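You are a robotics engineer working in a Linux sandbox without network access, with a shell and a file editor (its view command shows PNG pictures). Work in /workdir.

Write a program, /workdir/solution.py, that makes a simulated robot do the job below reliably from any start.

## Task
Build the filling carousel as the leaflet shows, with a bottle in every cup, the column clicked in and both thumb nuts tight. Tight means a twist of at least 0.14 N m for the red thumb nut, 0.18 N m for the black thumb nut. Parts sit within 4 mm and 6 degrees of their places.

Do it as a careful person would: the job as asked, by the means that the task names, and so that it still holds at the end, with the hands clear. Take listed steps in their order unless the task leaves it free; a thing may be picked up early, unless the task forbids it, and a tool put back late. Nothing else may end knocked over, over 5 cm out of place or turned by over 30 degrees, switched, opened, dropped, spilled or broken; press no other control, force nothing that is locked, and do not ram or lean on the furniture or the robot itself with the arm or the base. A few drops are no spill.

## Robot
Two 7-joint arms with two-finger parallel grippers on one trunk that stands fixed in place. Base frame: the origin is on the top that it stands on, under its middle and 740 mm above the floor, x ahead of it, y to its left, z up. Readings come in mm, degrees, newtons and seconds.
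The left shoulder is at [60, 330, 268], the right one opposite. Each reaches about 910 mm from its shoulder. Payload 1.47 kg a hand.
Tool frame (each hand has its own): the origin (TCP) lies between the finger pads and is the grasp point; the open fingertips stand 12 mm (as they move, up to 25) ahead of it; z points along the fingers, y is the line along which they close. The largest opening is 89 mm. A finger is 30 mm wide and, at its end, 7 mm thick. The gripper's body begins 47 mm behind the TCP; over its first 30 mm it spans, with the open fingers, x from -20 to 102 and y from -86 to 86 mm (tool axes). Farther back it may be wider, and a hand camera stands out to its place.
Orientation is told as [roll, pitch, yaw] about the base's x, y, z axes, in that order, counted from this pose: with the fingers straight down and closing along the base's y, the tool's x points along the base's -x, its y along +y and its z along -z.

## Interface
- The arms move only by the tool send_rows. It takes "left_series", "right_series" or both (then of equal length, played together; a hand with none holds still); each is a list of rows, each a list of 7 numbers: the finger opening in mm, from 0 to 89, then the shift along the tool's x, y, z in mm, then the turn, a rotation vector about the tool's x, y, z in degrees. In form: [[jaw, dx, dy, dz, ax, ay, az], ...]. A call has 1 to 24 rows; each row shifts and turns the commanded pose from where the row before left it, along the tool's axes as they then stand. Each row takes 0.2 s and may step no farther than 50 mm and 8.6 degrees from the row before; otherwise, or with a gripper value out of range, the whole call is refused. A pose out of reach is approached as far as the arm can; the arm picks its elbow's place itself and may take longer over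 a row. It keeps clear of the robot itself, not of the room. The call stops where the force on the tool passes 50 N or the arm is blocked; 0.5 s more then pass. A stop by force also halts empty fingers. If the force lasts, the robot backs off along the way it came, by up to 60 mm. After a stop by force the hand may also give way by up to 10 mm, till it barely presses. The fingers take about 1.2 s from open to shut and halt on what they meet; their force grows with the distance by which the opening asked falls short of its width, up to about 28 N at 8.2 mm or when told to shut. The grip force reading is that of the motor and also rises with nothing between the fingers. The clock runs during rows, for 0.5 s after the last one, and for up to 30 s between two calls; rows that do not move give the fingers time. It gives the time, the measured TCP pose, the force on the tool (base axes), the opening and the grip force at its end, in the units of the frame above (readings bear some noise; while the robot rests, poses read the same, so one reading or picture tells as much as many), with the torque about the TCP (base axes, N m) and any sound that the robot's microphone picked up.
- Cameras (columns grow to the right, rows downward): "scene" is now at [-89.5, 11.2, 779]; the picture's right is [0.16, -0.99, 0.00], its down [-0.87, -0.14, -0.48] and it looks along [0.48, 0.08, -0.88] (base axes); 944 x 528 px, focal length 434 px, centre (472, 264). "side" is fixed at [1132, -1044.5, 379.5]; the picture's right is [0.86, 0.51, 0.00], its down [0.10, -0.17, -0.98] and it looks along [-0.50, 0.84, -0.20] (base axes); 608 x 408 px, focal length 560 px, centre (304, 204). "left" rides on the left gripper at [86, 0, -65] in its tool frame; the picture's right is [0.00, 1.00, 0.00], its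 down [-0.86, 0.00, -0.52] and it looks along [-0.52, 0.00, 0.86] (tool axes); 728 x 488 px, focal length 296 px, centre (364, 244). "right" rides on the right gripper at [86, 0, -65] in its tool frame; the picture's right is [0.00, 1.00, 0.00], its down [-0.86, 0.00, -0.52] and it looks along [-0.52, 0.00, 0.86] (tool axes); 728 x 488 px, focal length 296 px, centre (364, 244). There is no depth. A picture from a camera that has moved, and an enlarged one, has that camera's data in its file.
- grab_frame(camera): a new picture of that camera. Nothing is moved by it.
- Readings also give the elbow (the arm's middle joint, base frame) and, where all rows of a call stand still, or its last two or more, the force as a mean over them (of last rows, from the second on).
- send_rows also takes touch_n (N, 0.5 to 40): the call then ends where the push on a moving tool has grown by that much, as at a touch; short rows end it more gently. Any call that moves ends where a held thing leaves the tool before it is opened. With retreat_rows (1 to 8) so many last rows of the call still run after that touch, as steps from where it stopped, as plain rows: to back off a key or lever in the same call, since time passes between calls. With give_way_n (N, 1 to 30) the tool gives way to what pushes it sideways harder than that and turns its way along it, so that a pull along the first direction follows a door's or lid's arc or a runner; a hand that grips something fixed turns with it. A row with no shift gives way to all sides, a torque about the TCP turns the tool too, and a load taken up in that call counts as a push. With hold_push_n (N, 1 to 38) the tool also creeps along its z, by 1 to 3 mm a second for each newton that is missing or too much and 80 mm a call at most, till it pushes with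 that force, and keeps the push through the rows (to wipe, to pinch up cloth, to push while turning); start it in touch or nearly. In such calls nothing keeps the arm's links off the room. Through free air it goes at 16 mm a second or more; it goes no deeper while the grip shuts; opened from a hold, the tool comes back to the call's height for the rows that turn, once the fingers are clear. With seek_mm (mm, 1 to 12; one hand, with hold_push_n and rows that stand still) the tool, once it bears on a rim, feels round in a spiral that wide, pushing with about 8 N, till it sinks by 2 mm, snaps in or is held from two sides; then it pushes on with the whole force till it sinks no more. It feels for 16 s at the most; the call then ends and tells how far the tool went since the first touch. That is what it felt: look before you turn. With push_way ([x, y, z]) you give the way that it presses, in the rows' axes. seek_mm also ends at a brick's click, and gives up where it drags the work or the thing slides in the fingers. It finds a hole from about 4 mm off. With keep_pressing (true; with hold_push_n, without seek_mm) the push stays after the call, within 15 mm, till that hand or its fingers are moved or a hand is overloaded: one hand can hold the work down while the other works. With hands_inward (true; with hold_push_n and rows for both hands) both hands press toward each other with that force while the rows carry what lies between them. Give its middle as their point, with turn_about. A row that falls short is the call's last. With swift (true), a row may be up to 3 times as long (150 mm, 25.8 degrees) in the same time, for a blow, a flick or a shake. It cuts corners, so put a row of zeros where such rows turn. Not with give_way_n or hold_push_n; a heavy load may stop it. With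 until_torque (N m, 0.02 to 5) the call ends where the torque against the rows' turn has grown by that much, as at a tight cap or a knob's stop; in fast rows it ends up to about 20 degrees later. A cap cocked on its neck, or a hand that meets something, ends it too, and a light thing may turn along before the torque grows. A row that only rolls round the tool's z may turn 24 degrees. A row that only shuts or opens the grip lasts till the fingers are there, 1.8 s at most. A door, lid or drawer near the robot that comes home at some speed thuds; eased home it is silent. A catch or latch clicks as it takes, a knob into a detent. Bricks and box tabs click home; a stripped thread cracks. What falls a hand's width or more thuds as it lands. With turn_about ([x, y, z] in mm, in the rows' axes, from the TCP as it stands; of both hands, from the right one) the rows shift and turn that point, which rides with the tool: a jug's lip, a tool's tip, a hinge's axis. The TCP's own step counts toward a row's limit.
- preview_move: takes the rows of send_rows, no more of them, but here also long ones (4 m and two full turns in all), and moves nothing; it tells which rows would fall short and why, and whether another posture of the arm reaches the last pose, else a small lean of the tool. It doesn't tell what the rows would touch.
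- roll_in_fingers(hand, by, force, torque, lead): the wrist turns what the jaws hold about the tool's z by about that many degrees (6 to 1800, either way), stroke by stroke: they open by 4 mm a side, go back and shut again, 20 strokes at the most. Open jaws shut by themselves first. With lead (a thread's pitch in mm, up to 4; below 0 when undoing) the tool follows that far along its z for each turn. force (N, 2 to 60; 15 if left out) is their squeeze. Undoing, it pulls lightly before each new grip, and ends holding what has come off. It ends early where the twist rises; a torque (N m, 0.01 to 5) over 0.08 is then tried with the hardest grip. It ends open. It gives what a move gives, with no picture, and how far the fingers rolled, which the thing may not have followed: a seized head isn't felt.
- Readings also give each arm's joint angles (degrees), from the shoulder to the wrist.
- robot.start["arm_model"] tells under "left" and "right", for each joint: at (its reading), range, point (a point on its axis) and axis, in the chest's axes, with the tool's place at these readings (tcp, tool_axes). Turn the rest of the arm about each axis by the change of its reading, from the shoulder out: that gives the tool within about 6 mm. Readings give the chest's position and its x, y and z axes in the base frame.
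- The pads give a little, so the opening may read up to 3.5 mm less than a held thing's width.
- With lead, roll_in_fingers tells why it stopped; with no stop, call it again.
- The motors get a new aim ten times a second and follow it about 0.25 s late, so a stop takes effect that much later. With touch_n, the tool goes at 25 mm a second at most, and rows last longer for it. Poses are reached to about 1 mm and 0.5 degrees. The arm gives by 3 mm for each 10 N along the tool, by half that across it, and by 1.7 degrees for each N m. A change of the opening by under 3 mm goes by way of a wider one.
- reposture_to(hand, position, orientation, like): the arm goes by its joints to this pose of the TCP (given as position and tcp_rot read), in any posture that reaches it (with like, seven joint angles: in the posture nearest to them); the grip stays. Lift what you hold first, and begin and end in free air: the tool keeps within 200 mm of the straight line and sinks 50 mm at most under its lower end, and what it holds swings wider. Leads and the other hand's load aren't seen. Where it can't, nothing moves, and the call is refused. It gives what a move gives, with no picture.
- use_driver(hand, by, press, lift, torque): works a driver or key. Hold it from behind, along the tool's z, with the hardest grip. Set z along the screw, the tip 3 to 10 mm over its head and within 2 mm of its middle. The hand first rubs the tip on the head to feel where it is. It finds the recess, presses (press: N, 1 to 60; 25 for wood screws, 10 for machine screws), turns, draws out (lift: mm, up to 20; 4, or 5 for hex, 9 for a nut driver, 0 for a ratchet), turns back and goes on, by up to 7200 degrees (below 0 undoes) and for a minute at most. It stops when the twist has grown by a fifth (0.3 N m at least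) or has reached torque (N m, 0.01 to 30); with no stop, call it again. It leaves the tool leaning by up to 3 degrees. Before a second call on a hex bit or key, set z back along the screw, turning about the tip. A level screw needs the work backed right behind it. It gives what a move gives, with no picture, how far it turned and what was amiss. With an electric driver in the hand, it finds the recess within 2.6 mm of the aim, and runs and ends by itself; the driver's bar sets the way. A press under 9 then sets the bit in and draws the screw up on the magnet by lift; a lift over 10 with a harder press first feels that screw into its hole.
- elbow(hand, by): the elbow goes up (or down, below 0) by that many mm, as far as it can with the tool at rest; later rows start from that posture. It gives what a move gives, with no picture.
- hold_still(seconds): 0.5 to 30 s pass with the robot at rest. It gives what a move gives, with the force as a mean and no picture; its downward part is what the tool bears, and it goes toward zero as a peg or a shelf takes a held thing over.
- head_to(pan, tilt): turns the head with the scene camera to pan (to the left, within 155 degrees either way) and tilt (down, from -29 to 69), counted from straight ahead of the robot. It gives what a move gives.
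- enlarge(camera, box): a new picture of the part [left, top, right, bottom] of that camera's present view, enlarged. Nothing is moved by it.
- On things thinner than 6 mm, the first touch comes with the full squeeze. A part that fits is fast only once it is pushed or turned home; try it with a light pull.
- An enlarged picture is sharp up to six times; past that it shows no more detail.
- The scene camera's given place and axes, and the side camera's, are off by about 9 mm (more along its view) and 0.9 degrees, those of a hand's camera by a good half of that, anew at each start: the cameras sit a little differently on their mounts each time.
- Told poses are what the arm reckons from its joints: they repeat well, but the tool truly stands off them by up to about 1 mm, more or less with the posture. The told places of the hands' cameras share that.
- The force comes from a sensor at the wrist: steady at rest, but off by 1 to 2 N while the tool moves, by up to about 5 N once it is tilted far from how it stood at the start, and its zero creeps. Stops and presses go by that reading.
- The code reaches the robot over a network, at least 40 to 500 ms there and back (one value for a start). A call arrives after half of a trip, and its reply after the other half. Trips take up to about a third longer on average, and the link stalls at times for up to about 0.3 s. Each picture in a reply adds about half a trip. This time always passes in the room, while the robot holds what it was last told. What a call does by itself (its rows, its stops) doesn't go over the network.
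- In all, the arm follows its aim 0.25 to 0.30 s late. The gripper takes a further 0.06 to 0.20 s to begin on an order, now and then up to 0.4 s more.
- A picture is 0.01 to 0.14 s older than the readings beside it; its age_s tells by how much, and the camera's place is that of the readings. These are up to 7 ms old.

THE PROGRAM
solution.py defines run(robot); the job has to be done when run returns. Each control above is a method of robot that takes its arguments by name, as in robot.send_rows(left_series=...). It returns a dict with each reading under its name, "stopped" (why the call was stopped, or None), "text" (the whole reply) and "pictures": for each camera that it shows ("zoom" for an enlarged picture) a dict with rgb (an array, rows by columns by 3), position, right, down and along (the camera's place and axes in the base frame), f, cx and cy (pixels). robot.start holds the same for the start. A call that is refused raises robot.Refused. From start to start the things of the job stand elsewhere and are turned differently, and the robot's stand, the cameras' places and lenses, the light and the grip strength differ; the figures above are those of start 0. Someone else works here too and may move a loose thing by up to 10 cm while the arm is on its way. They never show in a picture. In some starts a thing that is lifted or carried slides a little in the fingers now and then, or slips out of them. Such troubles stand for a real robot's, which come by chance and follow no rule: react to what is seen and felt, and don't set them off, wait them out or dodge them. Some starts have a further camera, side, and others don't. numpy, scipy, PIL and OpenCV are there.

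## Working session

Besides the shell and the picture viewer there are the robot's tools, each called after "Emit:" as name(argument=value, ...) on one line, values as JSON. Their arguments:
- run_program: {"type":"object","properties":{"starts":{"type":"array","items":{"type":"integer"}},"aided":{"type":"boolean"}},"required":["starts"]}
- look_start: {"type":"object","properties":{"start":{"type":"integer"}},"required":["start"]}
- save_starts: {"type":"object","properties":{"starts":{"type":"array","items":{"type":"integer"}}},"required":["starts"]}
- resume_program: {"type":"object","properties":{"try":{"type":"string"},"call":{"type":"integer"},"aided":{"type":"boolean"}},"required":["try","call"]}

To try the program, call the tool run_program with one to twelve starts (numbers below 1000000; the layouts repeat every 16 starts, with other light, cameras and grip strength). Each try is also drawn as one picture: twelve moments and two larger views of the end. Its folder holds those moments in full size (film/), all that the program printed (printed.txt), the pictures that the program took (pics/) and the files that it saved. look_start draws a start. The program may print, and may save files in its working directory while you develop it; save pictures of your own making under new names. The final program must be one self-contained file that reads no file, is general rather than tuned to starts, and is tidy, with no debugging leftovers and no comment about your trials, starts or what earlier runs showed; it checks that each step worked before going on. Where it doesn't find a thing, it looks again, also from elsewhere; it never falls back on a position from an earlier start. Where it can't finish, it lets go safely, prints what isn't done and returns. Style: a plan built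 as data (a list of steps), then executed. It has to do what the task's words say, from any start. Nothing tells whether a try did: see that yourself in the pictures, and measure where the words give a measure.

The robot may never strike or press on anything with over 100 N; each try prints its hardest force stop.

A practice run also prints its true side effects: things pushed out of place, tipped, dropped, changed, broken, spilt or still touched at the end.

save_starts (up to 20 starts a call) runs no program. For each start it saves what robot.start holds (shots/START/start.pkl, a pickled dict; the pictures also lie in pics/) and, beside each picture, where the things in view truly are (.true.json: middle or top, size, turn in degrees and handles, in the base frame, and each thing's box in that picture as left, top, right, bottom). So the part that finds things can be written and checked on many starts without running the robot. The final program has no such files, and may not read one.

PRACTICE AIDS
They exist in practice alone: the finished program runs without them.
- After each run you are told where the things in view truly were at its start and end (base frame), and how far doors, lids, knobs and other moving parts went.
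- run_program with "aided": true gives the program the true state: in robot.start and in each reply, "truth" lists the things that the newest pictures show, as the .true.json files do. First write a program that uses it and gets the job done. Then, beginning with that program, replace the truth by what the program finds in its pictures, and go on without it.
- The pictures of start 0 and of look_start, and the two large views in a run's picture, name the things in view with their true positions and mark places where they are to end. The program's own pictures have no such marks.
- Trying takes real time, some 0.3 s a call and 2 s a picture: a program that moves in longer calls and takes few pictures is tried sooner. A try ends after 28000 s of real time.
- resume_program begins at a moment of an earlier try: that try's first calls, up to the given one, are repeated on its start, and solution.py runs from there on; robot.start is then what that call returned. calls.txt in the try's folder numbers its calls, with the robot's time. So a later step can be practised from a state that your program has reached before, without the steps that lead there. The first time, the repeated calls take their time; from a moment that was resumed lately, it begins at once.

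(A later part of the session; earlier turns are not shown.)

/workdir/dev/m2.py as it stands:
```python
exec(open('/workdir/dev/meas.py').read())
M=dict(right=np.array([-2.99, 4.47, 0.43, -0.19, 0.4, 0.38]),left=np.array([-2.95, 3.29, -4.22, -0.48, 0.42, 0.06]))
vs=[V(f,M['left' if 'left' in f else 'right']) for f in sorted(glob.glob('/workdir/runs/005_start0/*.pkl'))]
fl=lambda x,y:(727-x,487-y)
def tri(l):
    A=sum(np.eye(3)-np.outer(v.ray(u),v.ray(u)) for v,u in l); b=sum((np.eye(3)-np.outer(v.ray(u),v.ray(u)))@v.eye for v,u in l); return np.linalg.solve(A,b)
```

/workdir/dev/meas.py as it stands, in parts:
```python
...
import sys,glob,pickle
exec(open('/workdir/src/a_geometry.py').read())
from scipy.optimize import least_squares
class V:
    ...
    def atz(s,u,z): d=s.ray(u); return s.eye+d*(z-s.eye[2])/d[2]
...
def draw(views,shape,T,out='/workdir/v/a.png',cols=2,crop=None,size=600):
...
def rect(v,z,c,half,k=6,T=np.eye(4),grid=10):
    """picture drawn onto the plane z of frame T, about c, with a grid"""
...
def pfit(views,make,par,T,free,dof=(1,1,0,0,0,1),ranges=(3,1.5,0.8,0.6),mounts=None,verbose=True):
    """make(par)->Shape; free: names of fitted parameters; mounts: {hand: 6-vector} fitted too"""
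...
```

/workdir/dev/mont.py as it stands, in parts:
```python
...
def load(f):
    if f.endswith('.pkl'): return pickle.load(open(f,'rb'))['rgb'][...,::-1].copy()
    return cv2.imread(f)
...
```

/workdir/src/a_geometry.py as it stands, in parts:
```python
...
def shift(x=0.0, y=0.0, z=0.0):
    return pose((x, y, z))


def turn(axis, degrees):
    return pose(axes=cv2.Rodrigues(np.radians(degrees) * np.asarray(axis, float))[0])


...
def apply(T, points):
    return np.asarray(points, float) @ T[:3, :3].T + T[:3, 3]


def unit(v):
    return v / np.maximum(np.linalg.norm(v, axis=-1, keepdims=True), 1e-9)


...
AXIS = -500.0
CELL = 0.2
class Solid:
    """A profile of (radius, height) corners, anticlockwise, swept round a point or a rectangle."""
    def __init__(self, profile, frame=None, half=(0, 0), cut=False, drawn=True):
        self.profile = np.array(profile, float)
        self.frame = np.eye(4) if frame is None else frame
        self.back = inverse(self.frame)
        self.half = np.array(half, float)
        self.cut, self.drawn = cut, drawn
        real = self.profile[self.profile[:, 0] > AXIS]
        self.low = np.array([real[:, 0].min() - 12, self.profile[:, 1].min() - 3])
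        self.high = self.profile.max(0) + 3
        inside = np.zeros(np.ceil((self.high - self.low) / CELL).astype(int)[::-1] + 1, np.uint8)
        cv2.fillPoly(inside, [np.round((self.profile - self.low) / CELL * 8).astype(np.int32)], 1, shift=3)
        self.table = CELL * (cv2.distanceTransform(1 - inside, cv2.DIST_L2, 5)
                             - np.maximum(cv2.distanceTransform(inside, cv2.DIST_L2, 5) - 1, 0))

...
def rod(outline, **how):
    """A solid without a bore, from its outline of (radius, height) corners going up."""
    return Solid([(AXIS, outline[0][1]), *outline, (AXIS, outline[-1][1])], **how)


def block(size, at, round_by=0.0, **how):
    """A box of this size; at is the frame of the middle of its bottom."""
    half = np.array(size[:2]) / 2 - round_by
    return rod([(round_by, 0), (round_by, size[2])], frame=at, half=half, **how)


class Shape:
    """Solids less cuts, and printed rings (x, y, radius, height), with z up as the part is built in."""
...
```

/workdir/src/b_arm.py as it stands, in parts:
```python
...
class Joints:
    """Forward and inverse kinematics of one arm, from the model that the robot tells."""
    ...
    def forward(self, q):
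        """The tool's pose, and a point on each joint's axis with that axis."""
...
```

View /workdir/v/a.png

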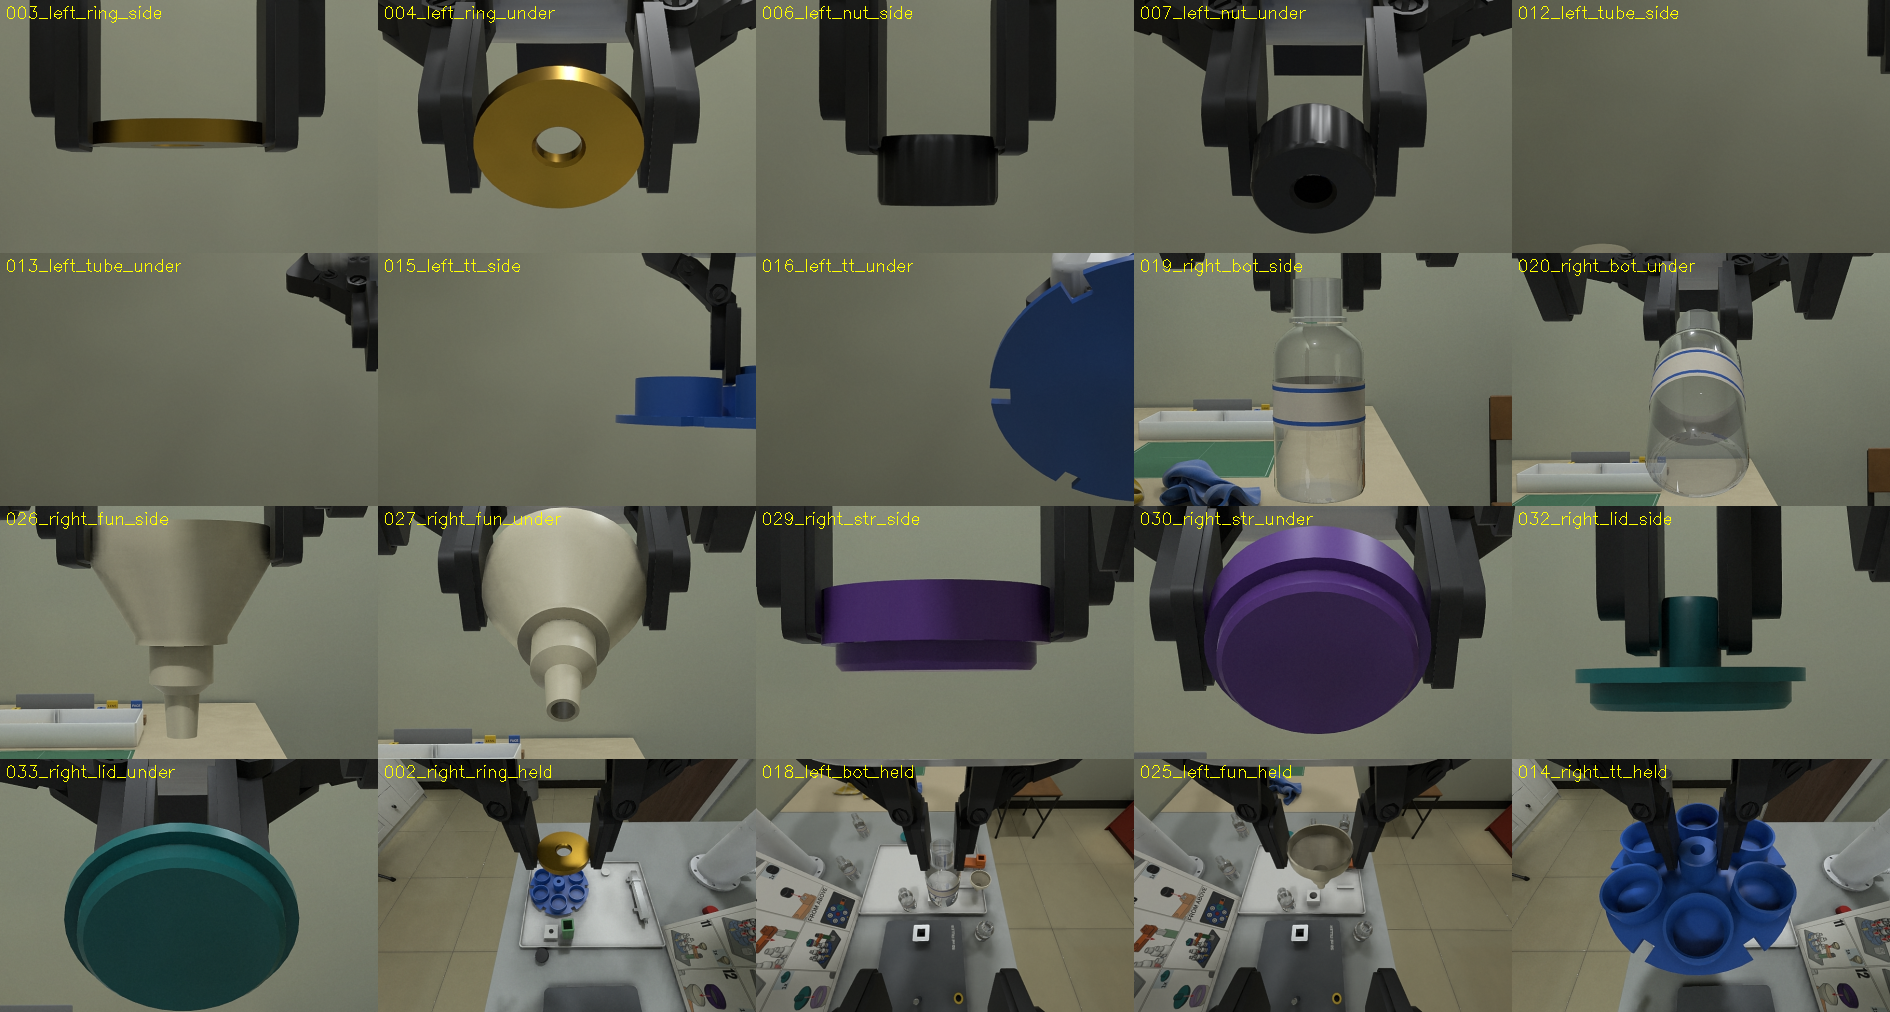

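```bash
cd /workdir; cat > dev/m3.py <<'EOF'
exec(open('/workdir/dev/m2.py').read())
ws={f.split('_',2)[-1].split('_',1)[-1][:-4]:V(f,M['left' if 'left' in f else 'right']) for f in sorted(glob.glob('/workdir/runs/008_start0/*.pkl'))}
def tip(w): return 12+np.sqrt(55**2-(35.465-(88.8-w)/2)**2)-42.04
ims=[]
for nm,zb,y,hw,H in [('bot',68+tip(19),150,22,80),('fun',48+tip(51),150,30,58),('str',7+tip(52),150,30,18),('lid',12+tip(14),150,30,25),('nut',37.6,-150,18,16)]:
    v=ws[nm+'_side']; T=shift(480,y,300-zb)@turn(X,90)
    ims.append(rect(v,0,(0,38),(hw,46),7,T,5))
cv2.imwrite('/workdir/v/a.png',np.hstack(ims))
T=shift(500,-277,0)
cv2.imwrite('/workdir/v/b.png',np.hstack([rect(vs[13],z,(0,0),(82,82),3.6,T,10) for z in (17,32,42)]))
EOF
python3 dev/m3.py
```

```text
(no output)
```

View /workdir/v/a.png

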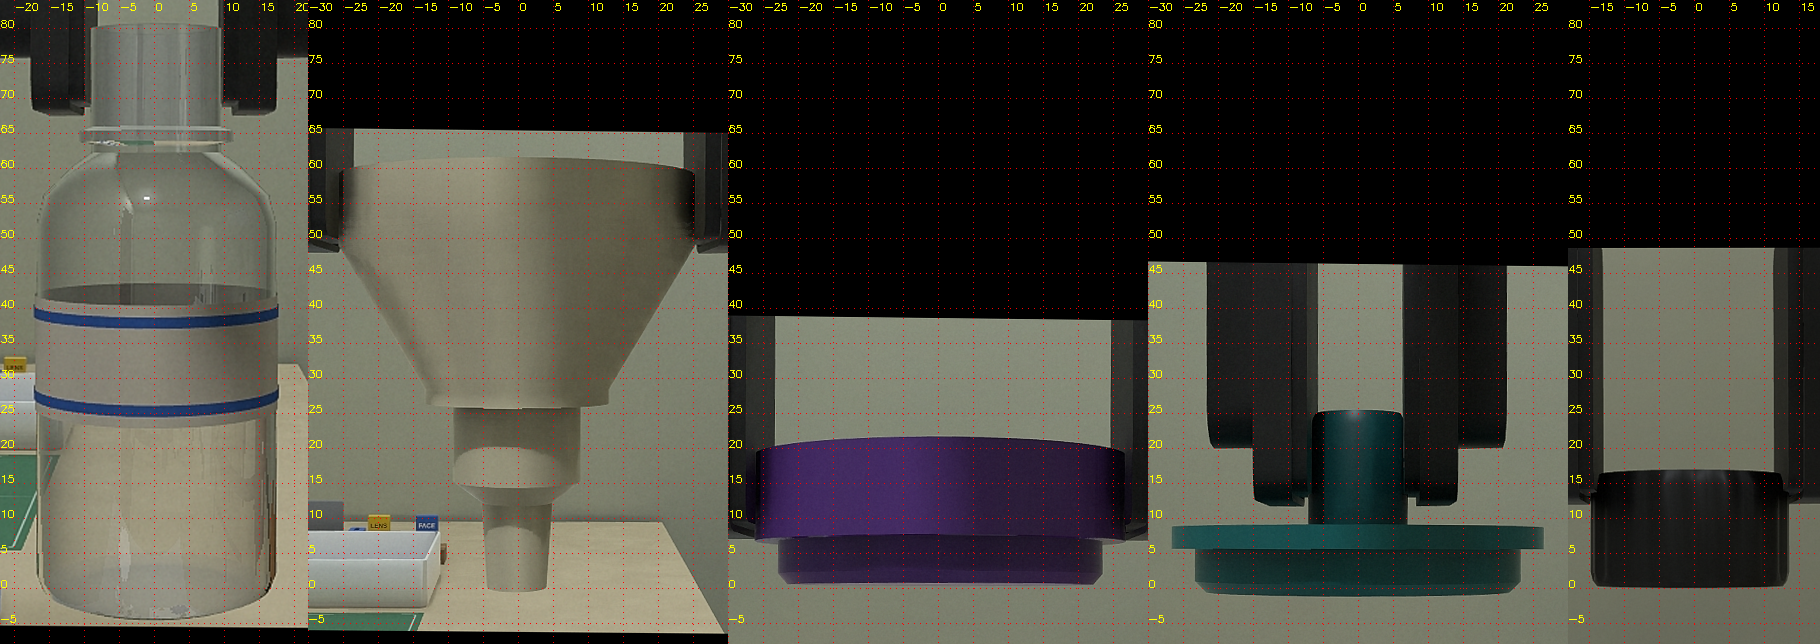

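```bash
cd /workdir; cat > dev/m4.py <<'EOF'
exec(open('/workdir/dev/m2.py').read())
ws={f.split('/')[-1][4:-4].split('_',1)[1]:V(f,M['left' if 'left' in f else 'right']) for f in sorted(glob.glob('/workdir/runs/008_start0/*.pkl'))}
def tip(w): return 12+np.sqrt(55**2-(35.465-(88.8-w)/2)**2)-42.04
named=lambda n:[v for v in vs if n+'.pkl' in v.name]
ims=[]
def go(name,views,make,par,T,free=None,dof=(1,1,0,0,0,0),ranges=(2.5,1.5,0.8,0.5),show=None):
    print(name,end=' '); _,T=pfit(views,make,par,T,[],dof=dof,ranges=ranges[:2],verbose=False)
    par,T=pfit(views,make,par,T,free or list(par),dof=dof,ranges=ranges[1:]); ims.append(draw(show or views[:2],make(par),T,None,2,size=380)); return par,T
def tt(p):
    cups=[Solid([(p['ri'],p['t']-1),(p['ro'],p['t']-1),(p['ro'],p['ch']),(p['ri'],p['ch'])],turn(Z,60*k)@shift(p['R'])) for k in range(6)]
    cuts=[block((20,p['nw'],p['t']+.0),turn(Z,60*k+30)@shift(p['nr']+10),cut=True) for k in range(6)]
    return Shape(Solid([(p['b'],0),(78,0),(78,p['t']),(15,p['t']),(15,30),(p['b'],30)]),*cups,*cuts,step=2)
go('tt',named('tt')+[vs[i] for i in (0,)],tt,dict(ri=18,ro=20,t=4,ch=20,R=52,nw=10,nr=68,b=5.4),shift(500,-277,12)@turn(Z,90),dof=(1,1,1,0,0,1),ranges=(4,2,1,.6))
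go('ring',named('ring'),lambda p:Shape(Solid([(p['b'],0),(20,0),(20,5),(p['c'],5),(p['b'],4)])),dict(b=5.3,c=6.3),shift(370,-327,13),dof=(1,1,1,0,0,0))
go('tube',named('tube'),lambda p:Shape(Solid([(p['i']-12+p['c'],0),(p['c'],0),(p['c'],70),(p['i']-12+p['c'],70)],half=(12-p['c'],12-p['c']))),dict(i=8.5,c=2),shift(478,-157,4)@turn(Z,4),free=['i'],dof=(1,1,1,0,0,1))
def arm(p): return Shape(block((p['l0']+p['l1'],p['w'],p['h']),shift((p['l0']-p['l1'])/2,0,0),4),Solid([(p['i']-p['b']+2,p['h']-1),(2,p['h']-1),(2,30),(p['i']-p['b']+2,30)],half=(p['b']-2,p['b']-2)),
   rod([(p['r'],0),(p['r'],p['h'])],frame=shift(-p['d']),cut=True))
go('arm',named('arm'),arm,dict(l0=15,l1=78,w=30,h=12,i=8.5,b=13,r=9.6,d=63),shift(552,359,12)@turn(Z,-4)@shift(31.5),free=['l0','l1','w','h','i','b','r','d'],dof=(1,1,1,0,0,1))
def fun(p): return Shape(Solid([(3,0),(p['a'],0),(4.8,p['z1']),(p['b'],p['z2']),(p['b'],p['z3']),(p['c'],p['z3']),(p['c'],p['z3']+2),(25.65,p['z4']),(25.65,58),(p['i'],58),(p['i'],p['z5']),(p['j'],p['z6']),(3,14)]))
pf=dict(a=4.3,z1=12,b=9,z2=15,z3=25,c=13,z4=48,i=24,z5=49,j=7,z6=24)
go('fun',named('fun'),fun,pf,shift(567,273,4),free=['i','z5','j'],dof=(1,1,1,0,0,0))
go('funs',[ws['fun_side']],fun,pf,shift(480,150,300-48-tip(51)),free=['a','z1','b','z2','z3','c','z4'],dof=(1,1,1,1,1,0),show=[ws['fun_side'],ws['fun_under']])
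def st(p): return Shape(Solid([(AXIS,0),(p['a']-1.2,0),(p['a'],1.5),(p['a'],p['z']),(26,p['z']),(26,18),(p['i'],18),(p['i'],p['z2']),(p['j'],p['z2']),(p['j'],p['z3']),(AXIS,p['z3'])]))
ps=dict(a=23,z=6,i=23.8,z2=8,j=21,z3=2)
go('str',named('str'),st,ps,shift(450,359,4),free=['i','z2','j','z3'],dof=(1,1,1,0,0,0))
go('strs',[ws['str_side']],st,ps,shift(480,150,300-7-tip(52)),free=['a','z'],dof=(1,1,1,1,1,0),show=[ws['str_side'],ws['str_under']])
def bot(p): return Shape(Solid([(AXIS,0),(15,0),(17,2),(17,52),(15.5,57),(10,62),(9.6,63.5),(11,63.5),(11,65.5),(9.6,65.5),(9.6,80),(p['i'],80),(p['i'],62),(AXIS,62)]),marks=[(0,0,17.2,p[k]) for k in 'abcdef'])
go('bot',[ws['bot_side']],bot,dict(i=7.6,a=25.5,b=27,c=28.7,d=38.7,e=40.3,f=42),shift(479.6,150,300-68-tip(19)),free=list('abcdef'),dof=(1,1,1,1,1,0),ranges=(.8,.7,.5),show=[ws['bot_side'],ws['bot_under']])
def col(p): return Shape(Solid([(AXIS,0),(.6-p['c'],0),(.6,p['c']*1.5),(.6,p['z1']),(3.6,p['z1']),(3.6,p['z2']),(.6,p['z2']),(.6,p['z3']-2),(-.9,p['z3']),(AXIS,p['z3'])],half=(p['h']-.6,p['h']-.6)),rod([(p['r'],p['z3']-1),(p['r'],144),(p['r']-1,145)]))
Tc=shift(300,-247,22)@turn(Z,90)@turn(Y,90)@shift(z=-72.5)
go('col',named('col'),col,dict(c=1.5,z1=28,z2=33,z3=135,h=8,r=4),Tc,free=['z1','z2','z3','h','r'],dof=(1,1,1,1,1,0))
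cv2.imwrite('/workdir/v/a.png',np.vstack([np.hstack(ims[i:i+2]) for i in range(0,10,2)]))
EOF
OMP_NUM_THREADS=1 python3 dev/m4.py
```

```text
tt {'ri': 18.96, 'ro': 20.86, 't': 4.85, 'ch': 22.69, 'R': 52.15, 'nw': 10.61, 'nr': 67.56, 'b': 5.39} T [ 500.03 -277.51   11.55] 89.9 tilt 0.0 med 0.084 2891 {}
ring {'b': 6.26, 'c': 6.38} T [ 370.29 -327.58   13.69] 0.0 tilt 0.0 med 0.047 351 {}
tube {'i': 8.63} T [ 478.09 -157.84    3.63] 4.12 tilt 0.0 med 0.083 377 {}
arm {'l0': 15.08, 'l1': 77.66, 'w': 29.81, 'h': 11.97, 'i': 8.47, 'b': 12.81, 'r': 9.72, 'd': 63.04} T [582.61 357.32  12.76] -4.69 tilt 0.0 med 0.068 725 {}
fun {'i': 24.32, 'z5': 48.38, 'j': 7.0} T [566.48 274.16   4.05] 0.0 tilt 0.0 med 0.168 536 {}
funs {'a': 4.43, 'z1': 10.91, 'b': 9.16, 'z2': 13.98, 'z3': 25.15, 'c': 13.01, 'z4': 48.05} T [479.72 152.66 230.64] -0.0 tilt 0.55 med 0.067 250 {}
str {'i': 23.78, 'z2': 8.16, 'j': 20.76, 'z3': 0.52} T [450.11 359.44   3.94] 0.0 tilt 0.0 med 0.103 796 {}
strs {'a': 22.8, 'z': 5.95} T [480.31 148.03 271.39] 0.0 tilt 0.34 med 0.085 362 {}
bot {'a': 25.79, 'b': 27.27, 'c': 28.73, 'd': 38.83, 'e': 40.29, 'f': 41.87} T [480.36 149.38 207.31] 0.0 tilt 0.24 med 0.053 534 {}
col {'z1': 28.64, 'z2': 34.22, 'z3': 134.28, 'h': 8.01, 'r': 3.75} T [ 300.16 -318.61   22.18] -89.73 tilt 90.07 med 0.079 596 {}
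```

View /workdir/v/a.png

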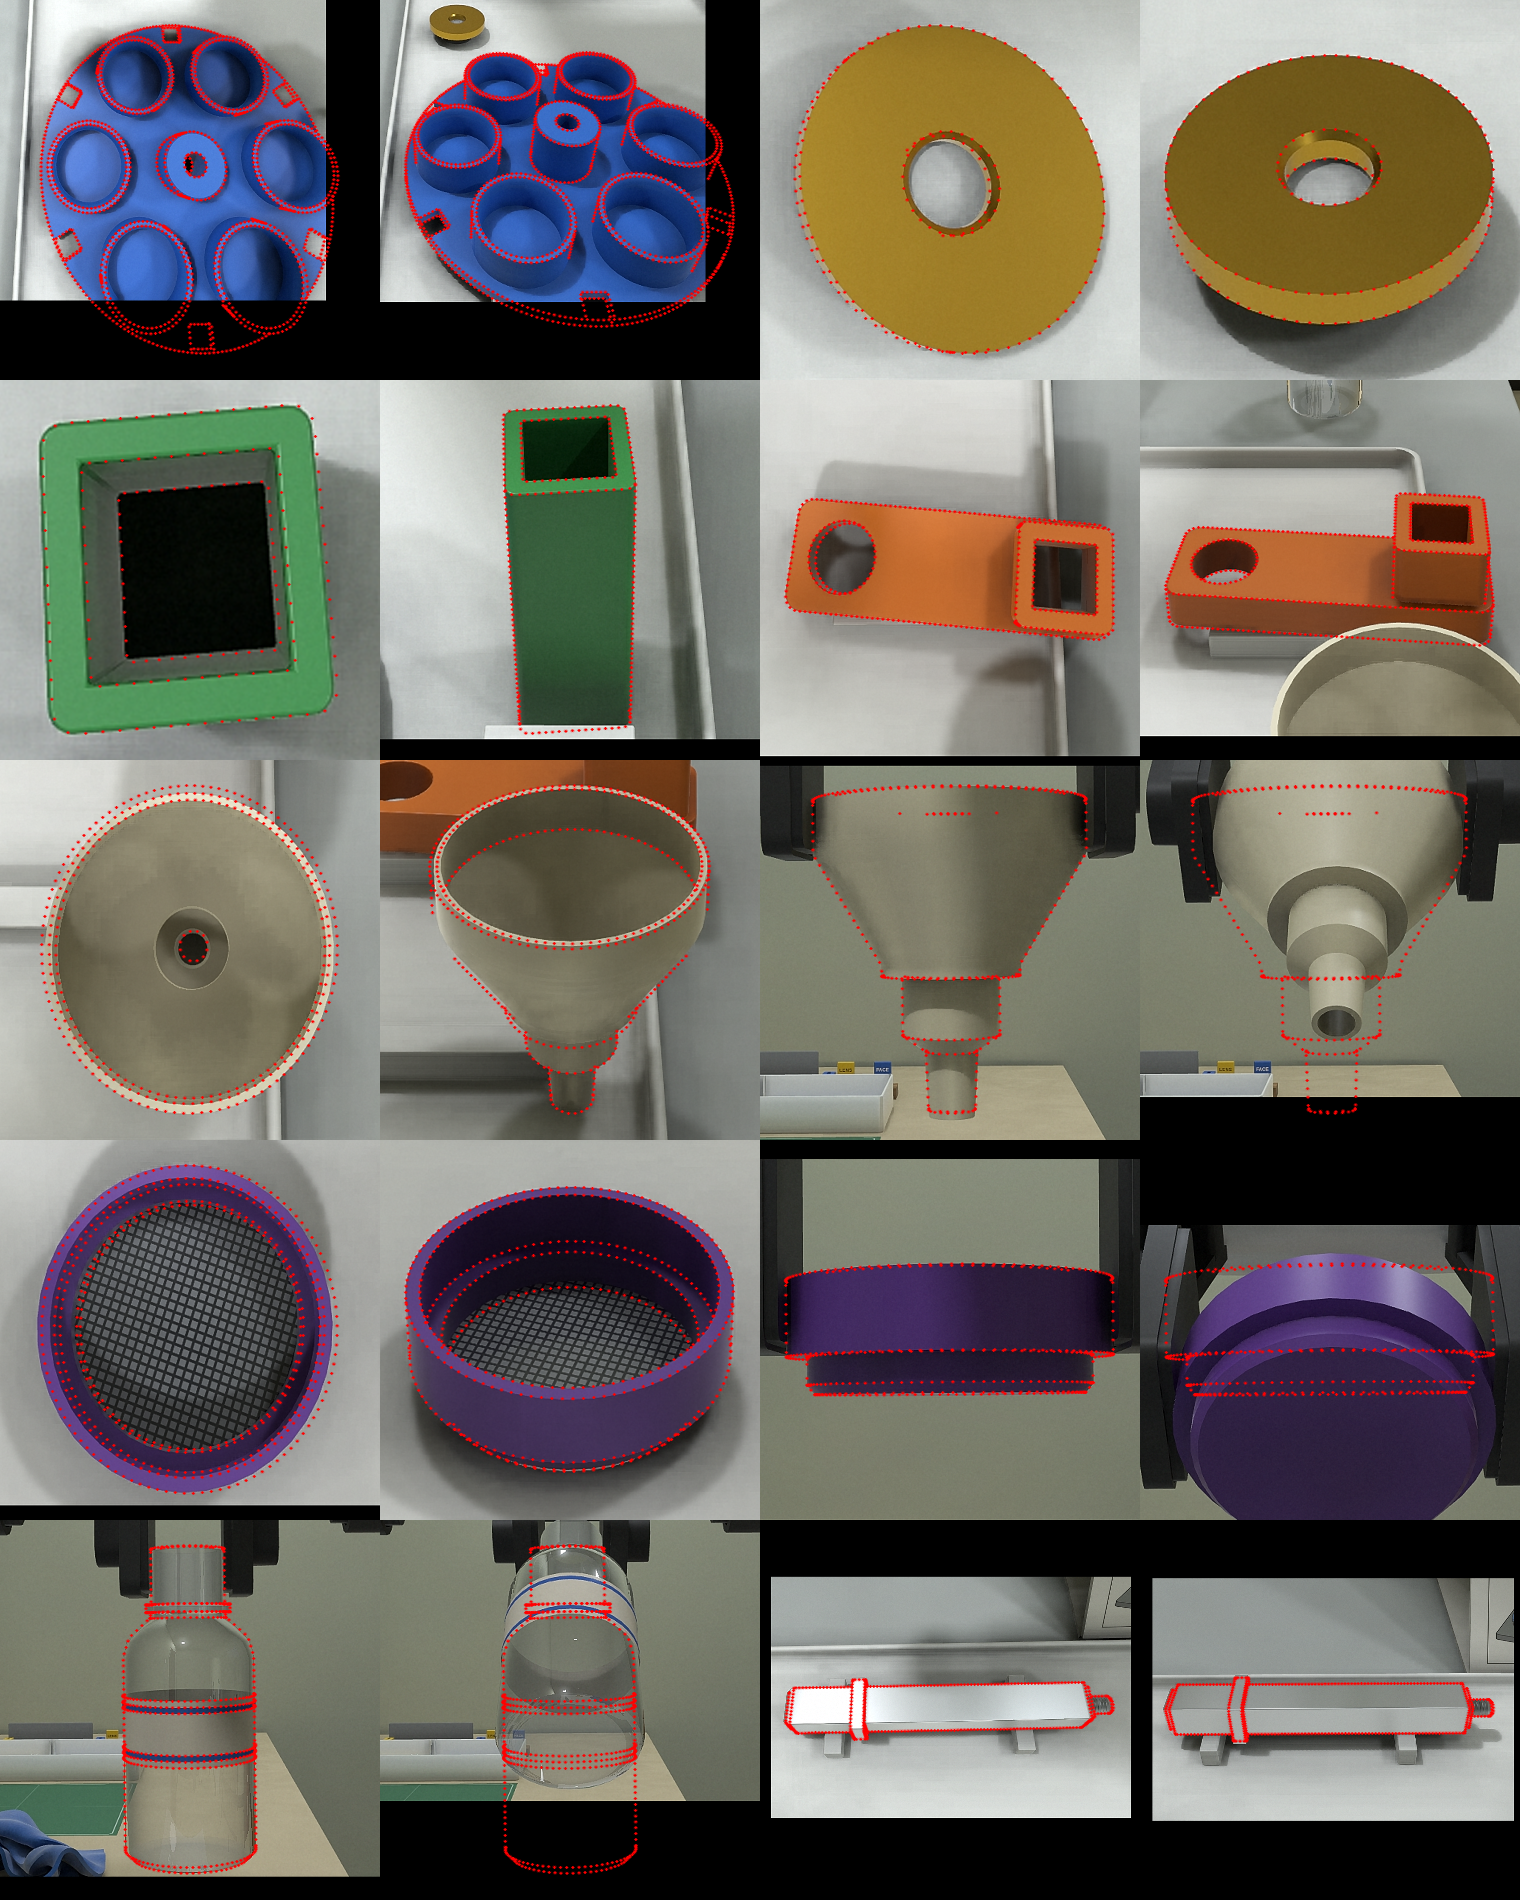

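```bash
cd /workdir
python3 - <<'EOF'
import re
p='/workdir/src/a_geometry.py'; s=open(p).read()
s=s.replace("""        cv2.fillPoly(inside, [np.round((self.profile - self.low) / CELL * 8).astype(np.int32)], 1, shift=3)
""","""        filled = self.profile + np.outer(np.sign(self.profile[:, 1] - self.profile[:, 1].mean()), (0, 2 * cut))
        cv2.fillPoly(inside, [np.round((filled - self.low) / CELL * 8).astype(np.int32)], 1, shift=3)
""")
open(p,'w').write(s)
EOF
cat >> src/b_arm.py <<'EOF'


def fingertip(opening):
    """How far the fingertips stand ahead of the TCP; the fingers swing on 55 mm links."""
    return np.sqrt(55.0 ** 2 - (opening / 2 - 8.94) ** 2) - 30.04


def balls(a, b, radius, spacing=None):
    """Rows of (x, y, z, radius) along a line."""
    a, b = np.array(a, float), np.array(b, float)
    n = int(np.linalg.norm(b - a) / (spacing or radius * 0.7)) + 2
    return np.c_[np.linspace(a, b, n), np.full(n, radius)]


def finger_balls(opening):
    """Both fingers with their links, in the tool's frame."""
    y, tip = opening / 2, fingertip(opening)
    rows = [balls((-13.5, y + out, tip - back), (13.5, y + out, tip - back), 1.5, 4)
            for out, back in [(1.5, 1.5), (5.5, 1.5), (1.5, 6), (5.5, 6), (12.5, 10), (12.5, 15)]]
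    rows += [balls((-8, y + 7, tip - back), (8, y + 7, tip - back), 7) for back in (14, 21, 28, 35)]
    rows += [balls((x, y + 12, tip - 42), (x, y + 27, tip - 60), 12) for x in (-5, 5)]
    rows += [balls((x, y + 27, tip - 62), (x, 45, -92), 14) for x in (-5, 5)]
    rows += [balls((x, y + 11, tip - 46), (x, 20, -76), 9) for x in (-8, 8)]
    one = np.vstack(rows)
    return np.vstack([one, one * (1, -1, 1, 1)])


BODY_BALLS = np.vstack([balls((0, -22, -78), (0, 22, -78), 22), balls((0, -18, -108), (0, 18, -108), 40),
                        balls((0, 0, -125), (0, 0, -160), 44), balls((35, 0, -125), (88, 0, -88), 13),
                        balls((90, -6, -72), (90, 6, -72), 21)])


def hand_balls(opening):
    return np.vstack([finger_balls(opening), BODY_BALLS])


def placed(T, rows):
    return np.c_[apply(T, rows[:, :3]), rows[:, 3]]


def link_balls(points, axes):
    """The arm as three groups of balls: the post with the shoulder, the upper arm, the forearm with the wrist."""
    shoulder, top, elbow, wrist, flange = points[[1, 2, 3, 4, 6]]
    up, along = unit(top - shoulder), axes[4] * np.sign(axes[4] @ (wrist - elbow))
    bend = wrist - along * ((wrist - elbow) @ along)
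    above = flange + axes[6] * ((wrist - flange) @ axes[6])
    post = [balls(shoulder * (1, 1, 0), shoulder, 56), balls(shoulder - 35 * axes[1], shoulder + 35 * axes[1], 60)]
    upper = [balls(shoulder + 90 * up, top - 20 * up, 56), balls(elbow - 40 * axes[3], elbow + 40 * axes[3], 56)]
    fore = [balls(bend + 60 * along, wrist, 52), balls(wrist - 25 * axes[5], wrist + 25 * axes[5], 52), balls(above, flange, 48)]
    return [np.vstack(group) for group in (post, upper, fore)]
EOF
cat > dev/k2.py <<'EOF'
exec(open('/workdir/dev/m2.py').read()); exec(open('/workdir/src/b_arm.py').read())
def over(v,B,k=1):
    im=cv2.resize(v.rgb[...,::-1],None,fx=k,fy=k); m=np.zeros(im.shape[:2],np.uint8)
    for b in B:
        q=apply(v.I,b[:3])
        if q[2]>b[3]*1.5:
            d=unit(q); e=unit(np.cross(d,[0,1,.1])); g=np.cross(d,e); a=np.linspace(0,6.28,16)[:,None]
            P=q+b[3]*(np.cos(a)*e+np.sin(a)*g); cv2.fillPoly(m,[((P[:,:2]/P[:,2:]*v.f+v.c+.5)*k).astype(np.int32)],1)
    cv2.drawContours(im,cv2.findContours(m,cv2.RETR_LIST,cv2.CHAIN_APPROX_NONE)[0],-1,(0,0,255),1); return im
ims=[]
for s in (2,10):
    st=pickle.load(open(f'/workdir/shots/{s}/start.pkl','rb')); B=[]
    for h in('left','right'):
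        T,P,A=Joints(st,h).forward(np.array(st[h+'_joint angles'])); B+=link_balls(P,A)+[placed(T,hand_balls(88.8))]
    B=np.vstack(B); a=over(V(st['pictures']['scene']),B); b=over(V(st['pictures']['side']),B,528/408); ims.append(np.hstack([a,b[:528]]))
    v=V(st['pictures']['scene']); print([np.round(v.atz(u,0)) for u in ([(300,515),(467,440)] if s==2 else [(500,505),(460,410)])])
cv2.imwrite('/workdir/v/a.png',np.vstack(ims))
EOF
python3 dev/k2.py
```

```text
[array([-180.,  319.,    0.]), array([-39.,  16.,   0.])]
[array([-151.,  -58.,    0.]), array([29.,  2.,  0.])]
```

View /workdir/v/a.png

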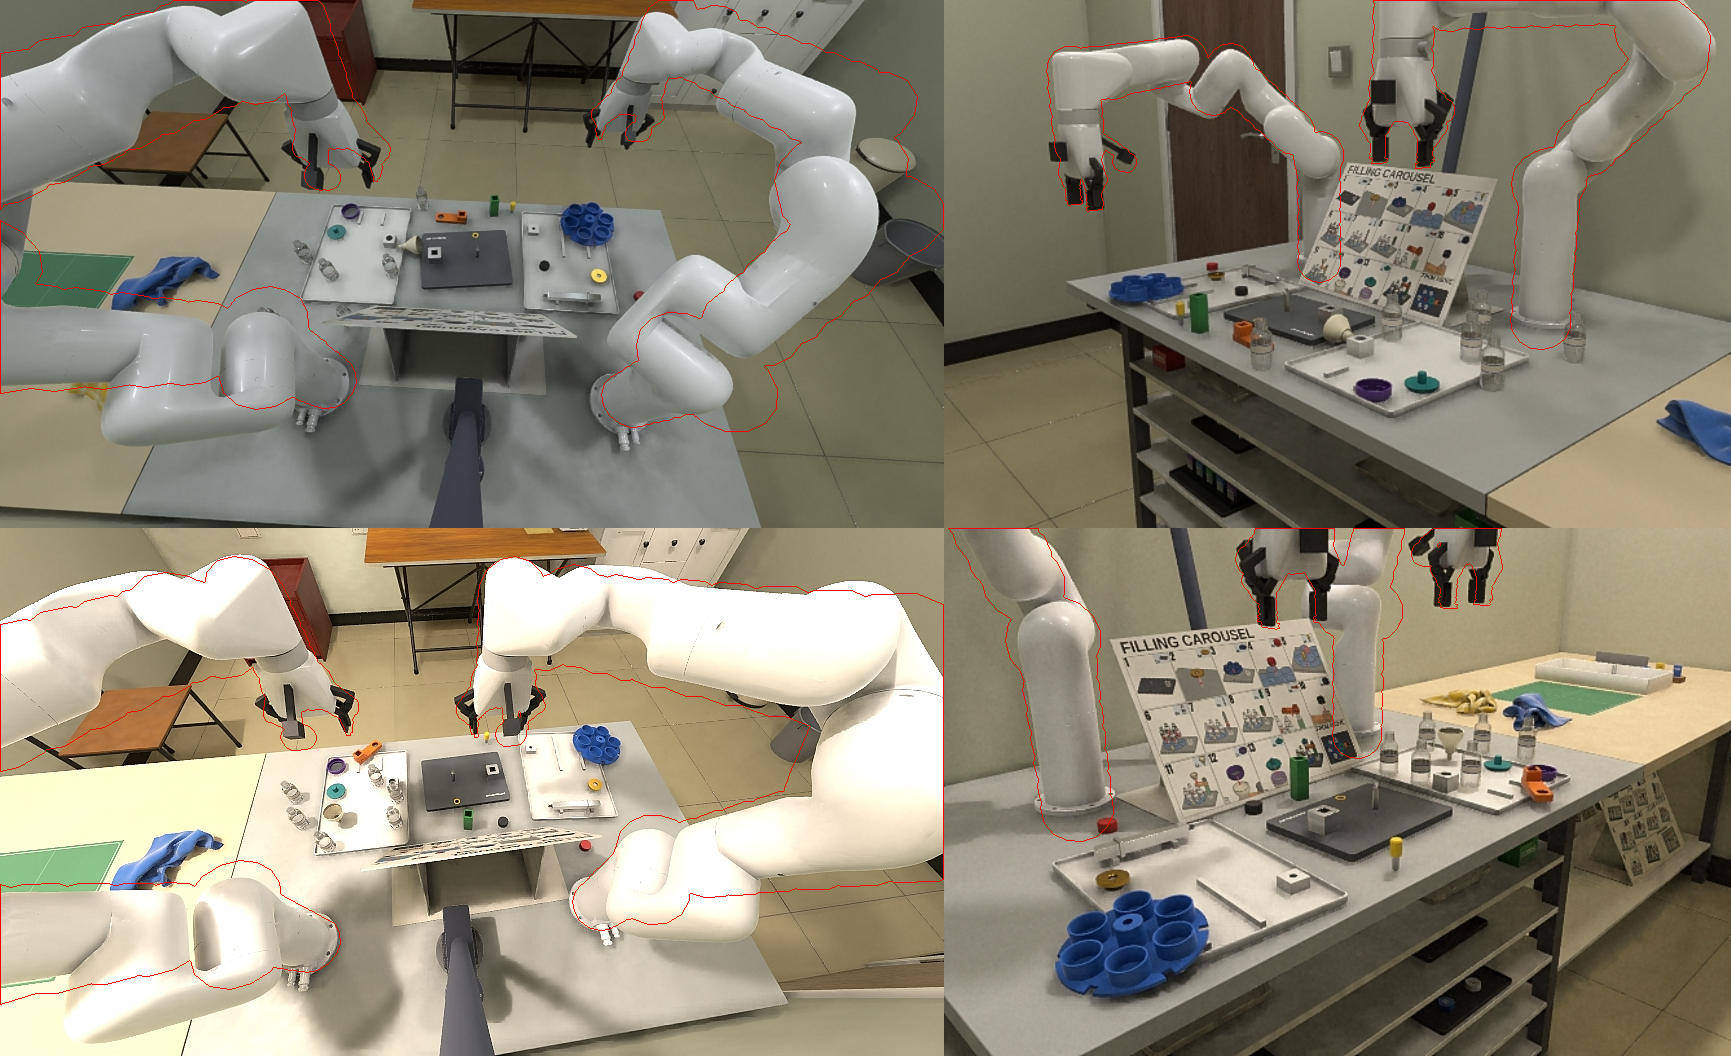

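```bash
cd /workdir; python3 - <<'EOF'
p='/workdir/src/b_arm.py'; s=open(p).read()
s=s[:s.index('def link_balls')]+'''def link_balls(points, axes):
    """The arm as three groups of balls: the post with the shoulder, the upper arm, the forearm with the wrist."""
    shoulder, top, elbow, wrist, flange = points[[1, 2, 3, 4, 6]]
    inward = -np.sign(shoulder[1]) * axes
    up, along = unit(top - shoulder), axes[4] * np.sign(axes[4] @ (wrist - elbow))
    bend = wrist - along * ((wrist - elbow) @ along)
    above = flange + axes[6] * ((wrist - flange) @ axes[6])
    lobe, knee = shoulder + 68 * inward[1], elbow + 62 * inward[3]
    post = [balls(shoulder * (1, 1, 0), shoulder, 54), balls(shoulder, lobe, 52)]
    upper = [balls(lobe, lobe + 110 * up, 46), balls(shoulder + 125 * up, top - 30 * up, 54), balls(elbow, knee, 54)]
    fore = [balls(knee, bend + 62 * inward[3] + 70 * along, 46), balls(bend + 100 * along, wrist, 50),
            balls(wrist - 25 * axes[5], wrist + 25 * axes[5], 50), balls(above, flange, 48)]
    return [np.vstack(group) for group in (post, upper, fore)]
'''
s=s.replace("balls((90, -6, -72), (90, 6, -72), 21)])","balls((90, -6, -72), (90, 6, -72), 21), balls((-35, -8, -115), (-35, 8, -115), 26)])")
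open(p,'w').write(s)
EOF
sed -i 's/for s in (2,10)/for s in (8,11)/; /print(\[np.round/d' dev/k2.py; cat >> dev/k2.py <<'EOF'
ims=[]
for s in range(16):
    st=pickle.load(open(f'/workdir/shots/{s}/start.pkl','rb')); im=rect(V(st['pictures']['scene']),0,(-150,100),(110,120),0.5*1,np.eye(4),50); ims.append(im)
cv2.imwrite('/workdir/v/b.png',cv2.resize(np.vstack([np.hstack(ims[:8]),np.hstack(ims[8:])]),None,fx=1.7,fy=1.7))
EOF
python3 dev/k2.py; python3 -c "
import cv2
a=cv2.imread('/workdir/v/a.png'); cv2.imwrite('/workdir/v/a.png',cv2.resize(a,None,fx=.8,fy=.8,interpolation=cv2.INTER_AREA))"
```

```text
(no output)
```

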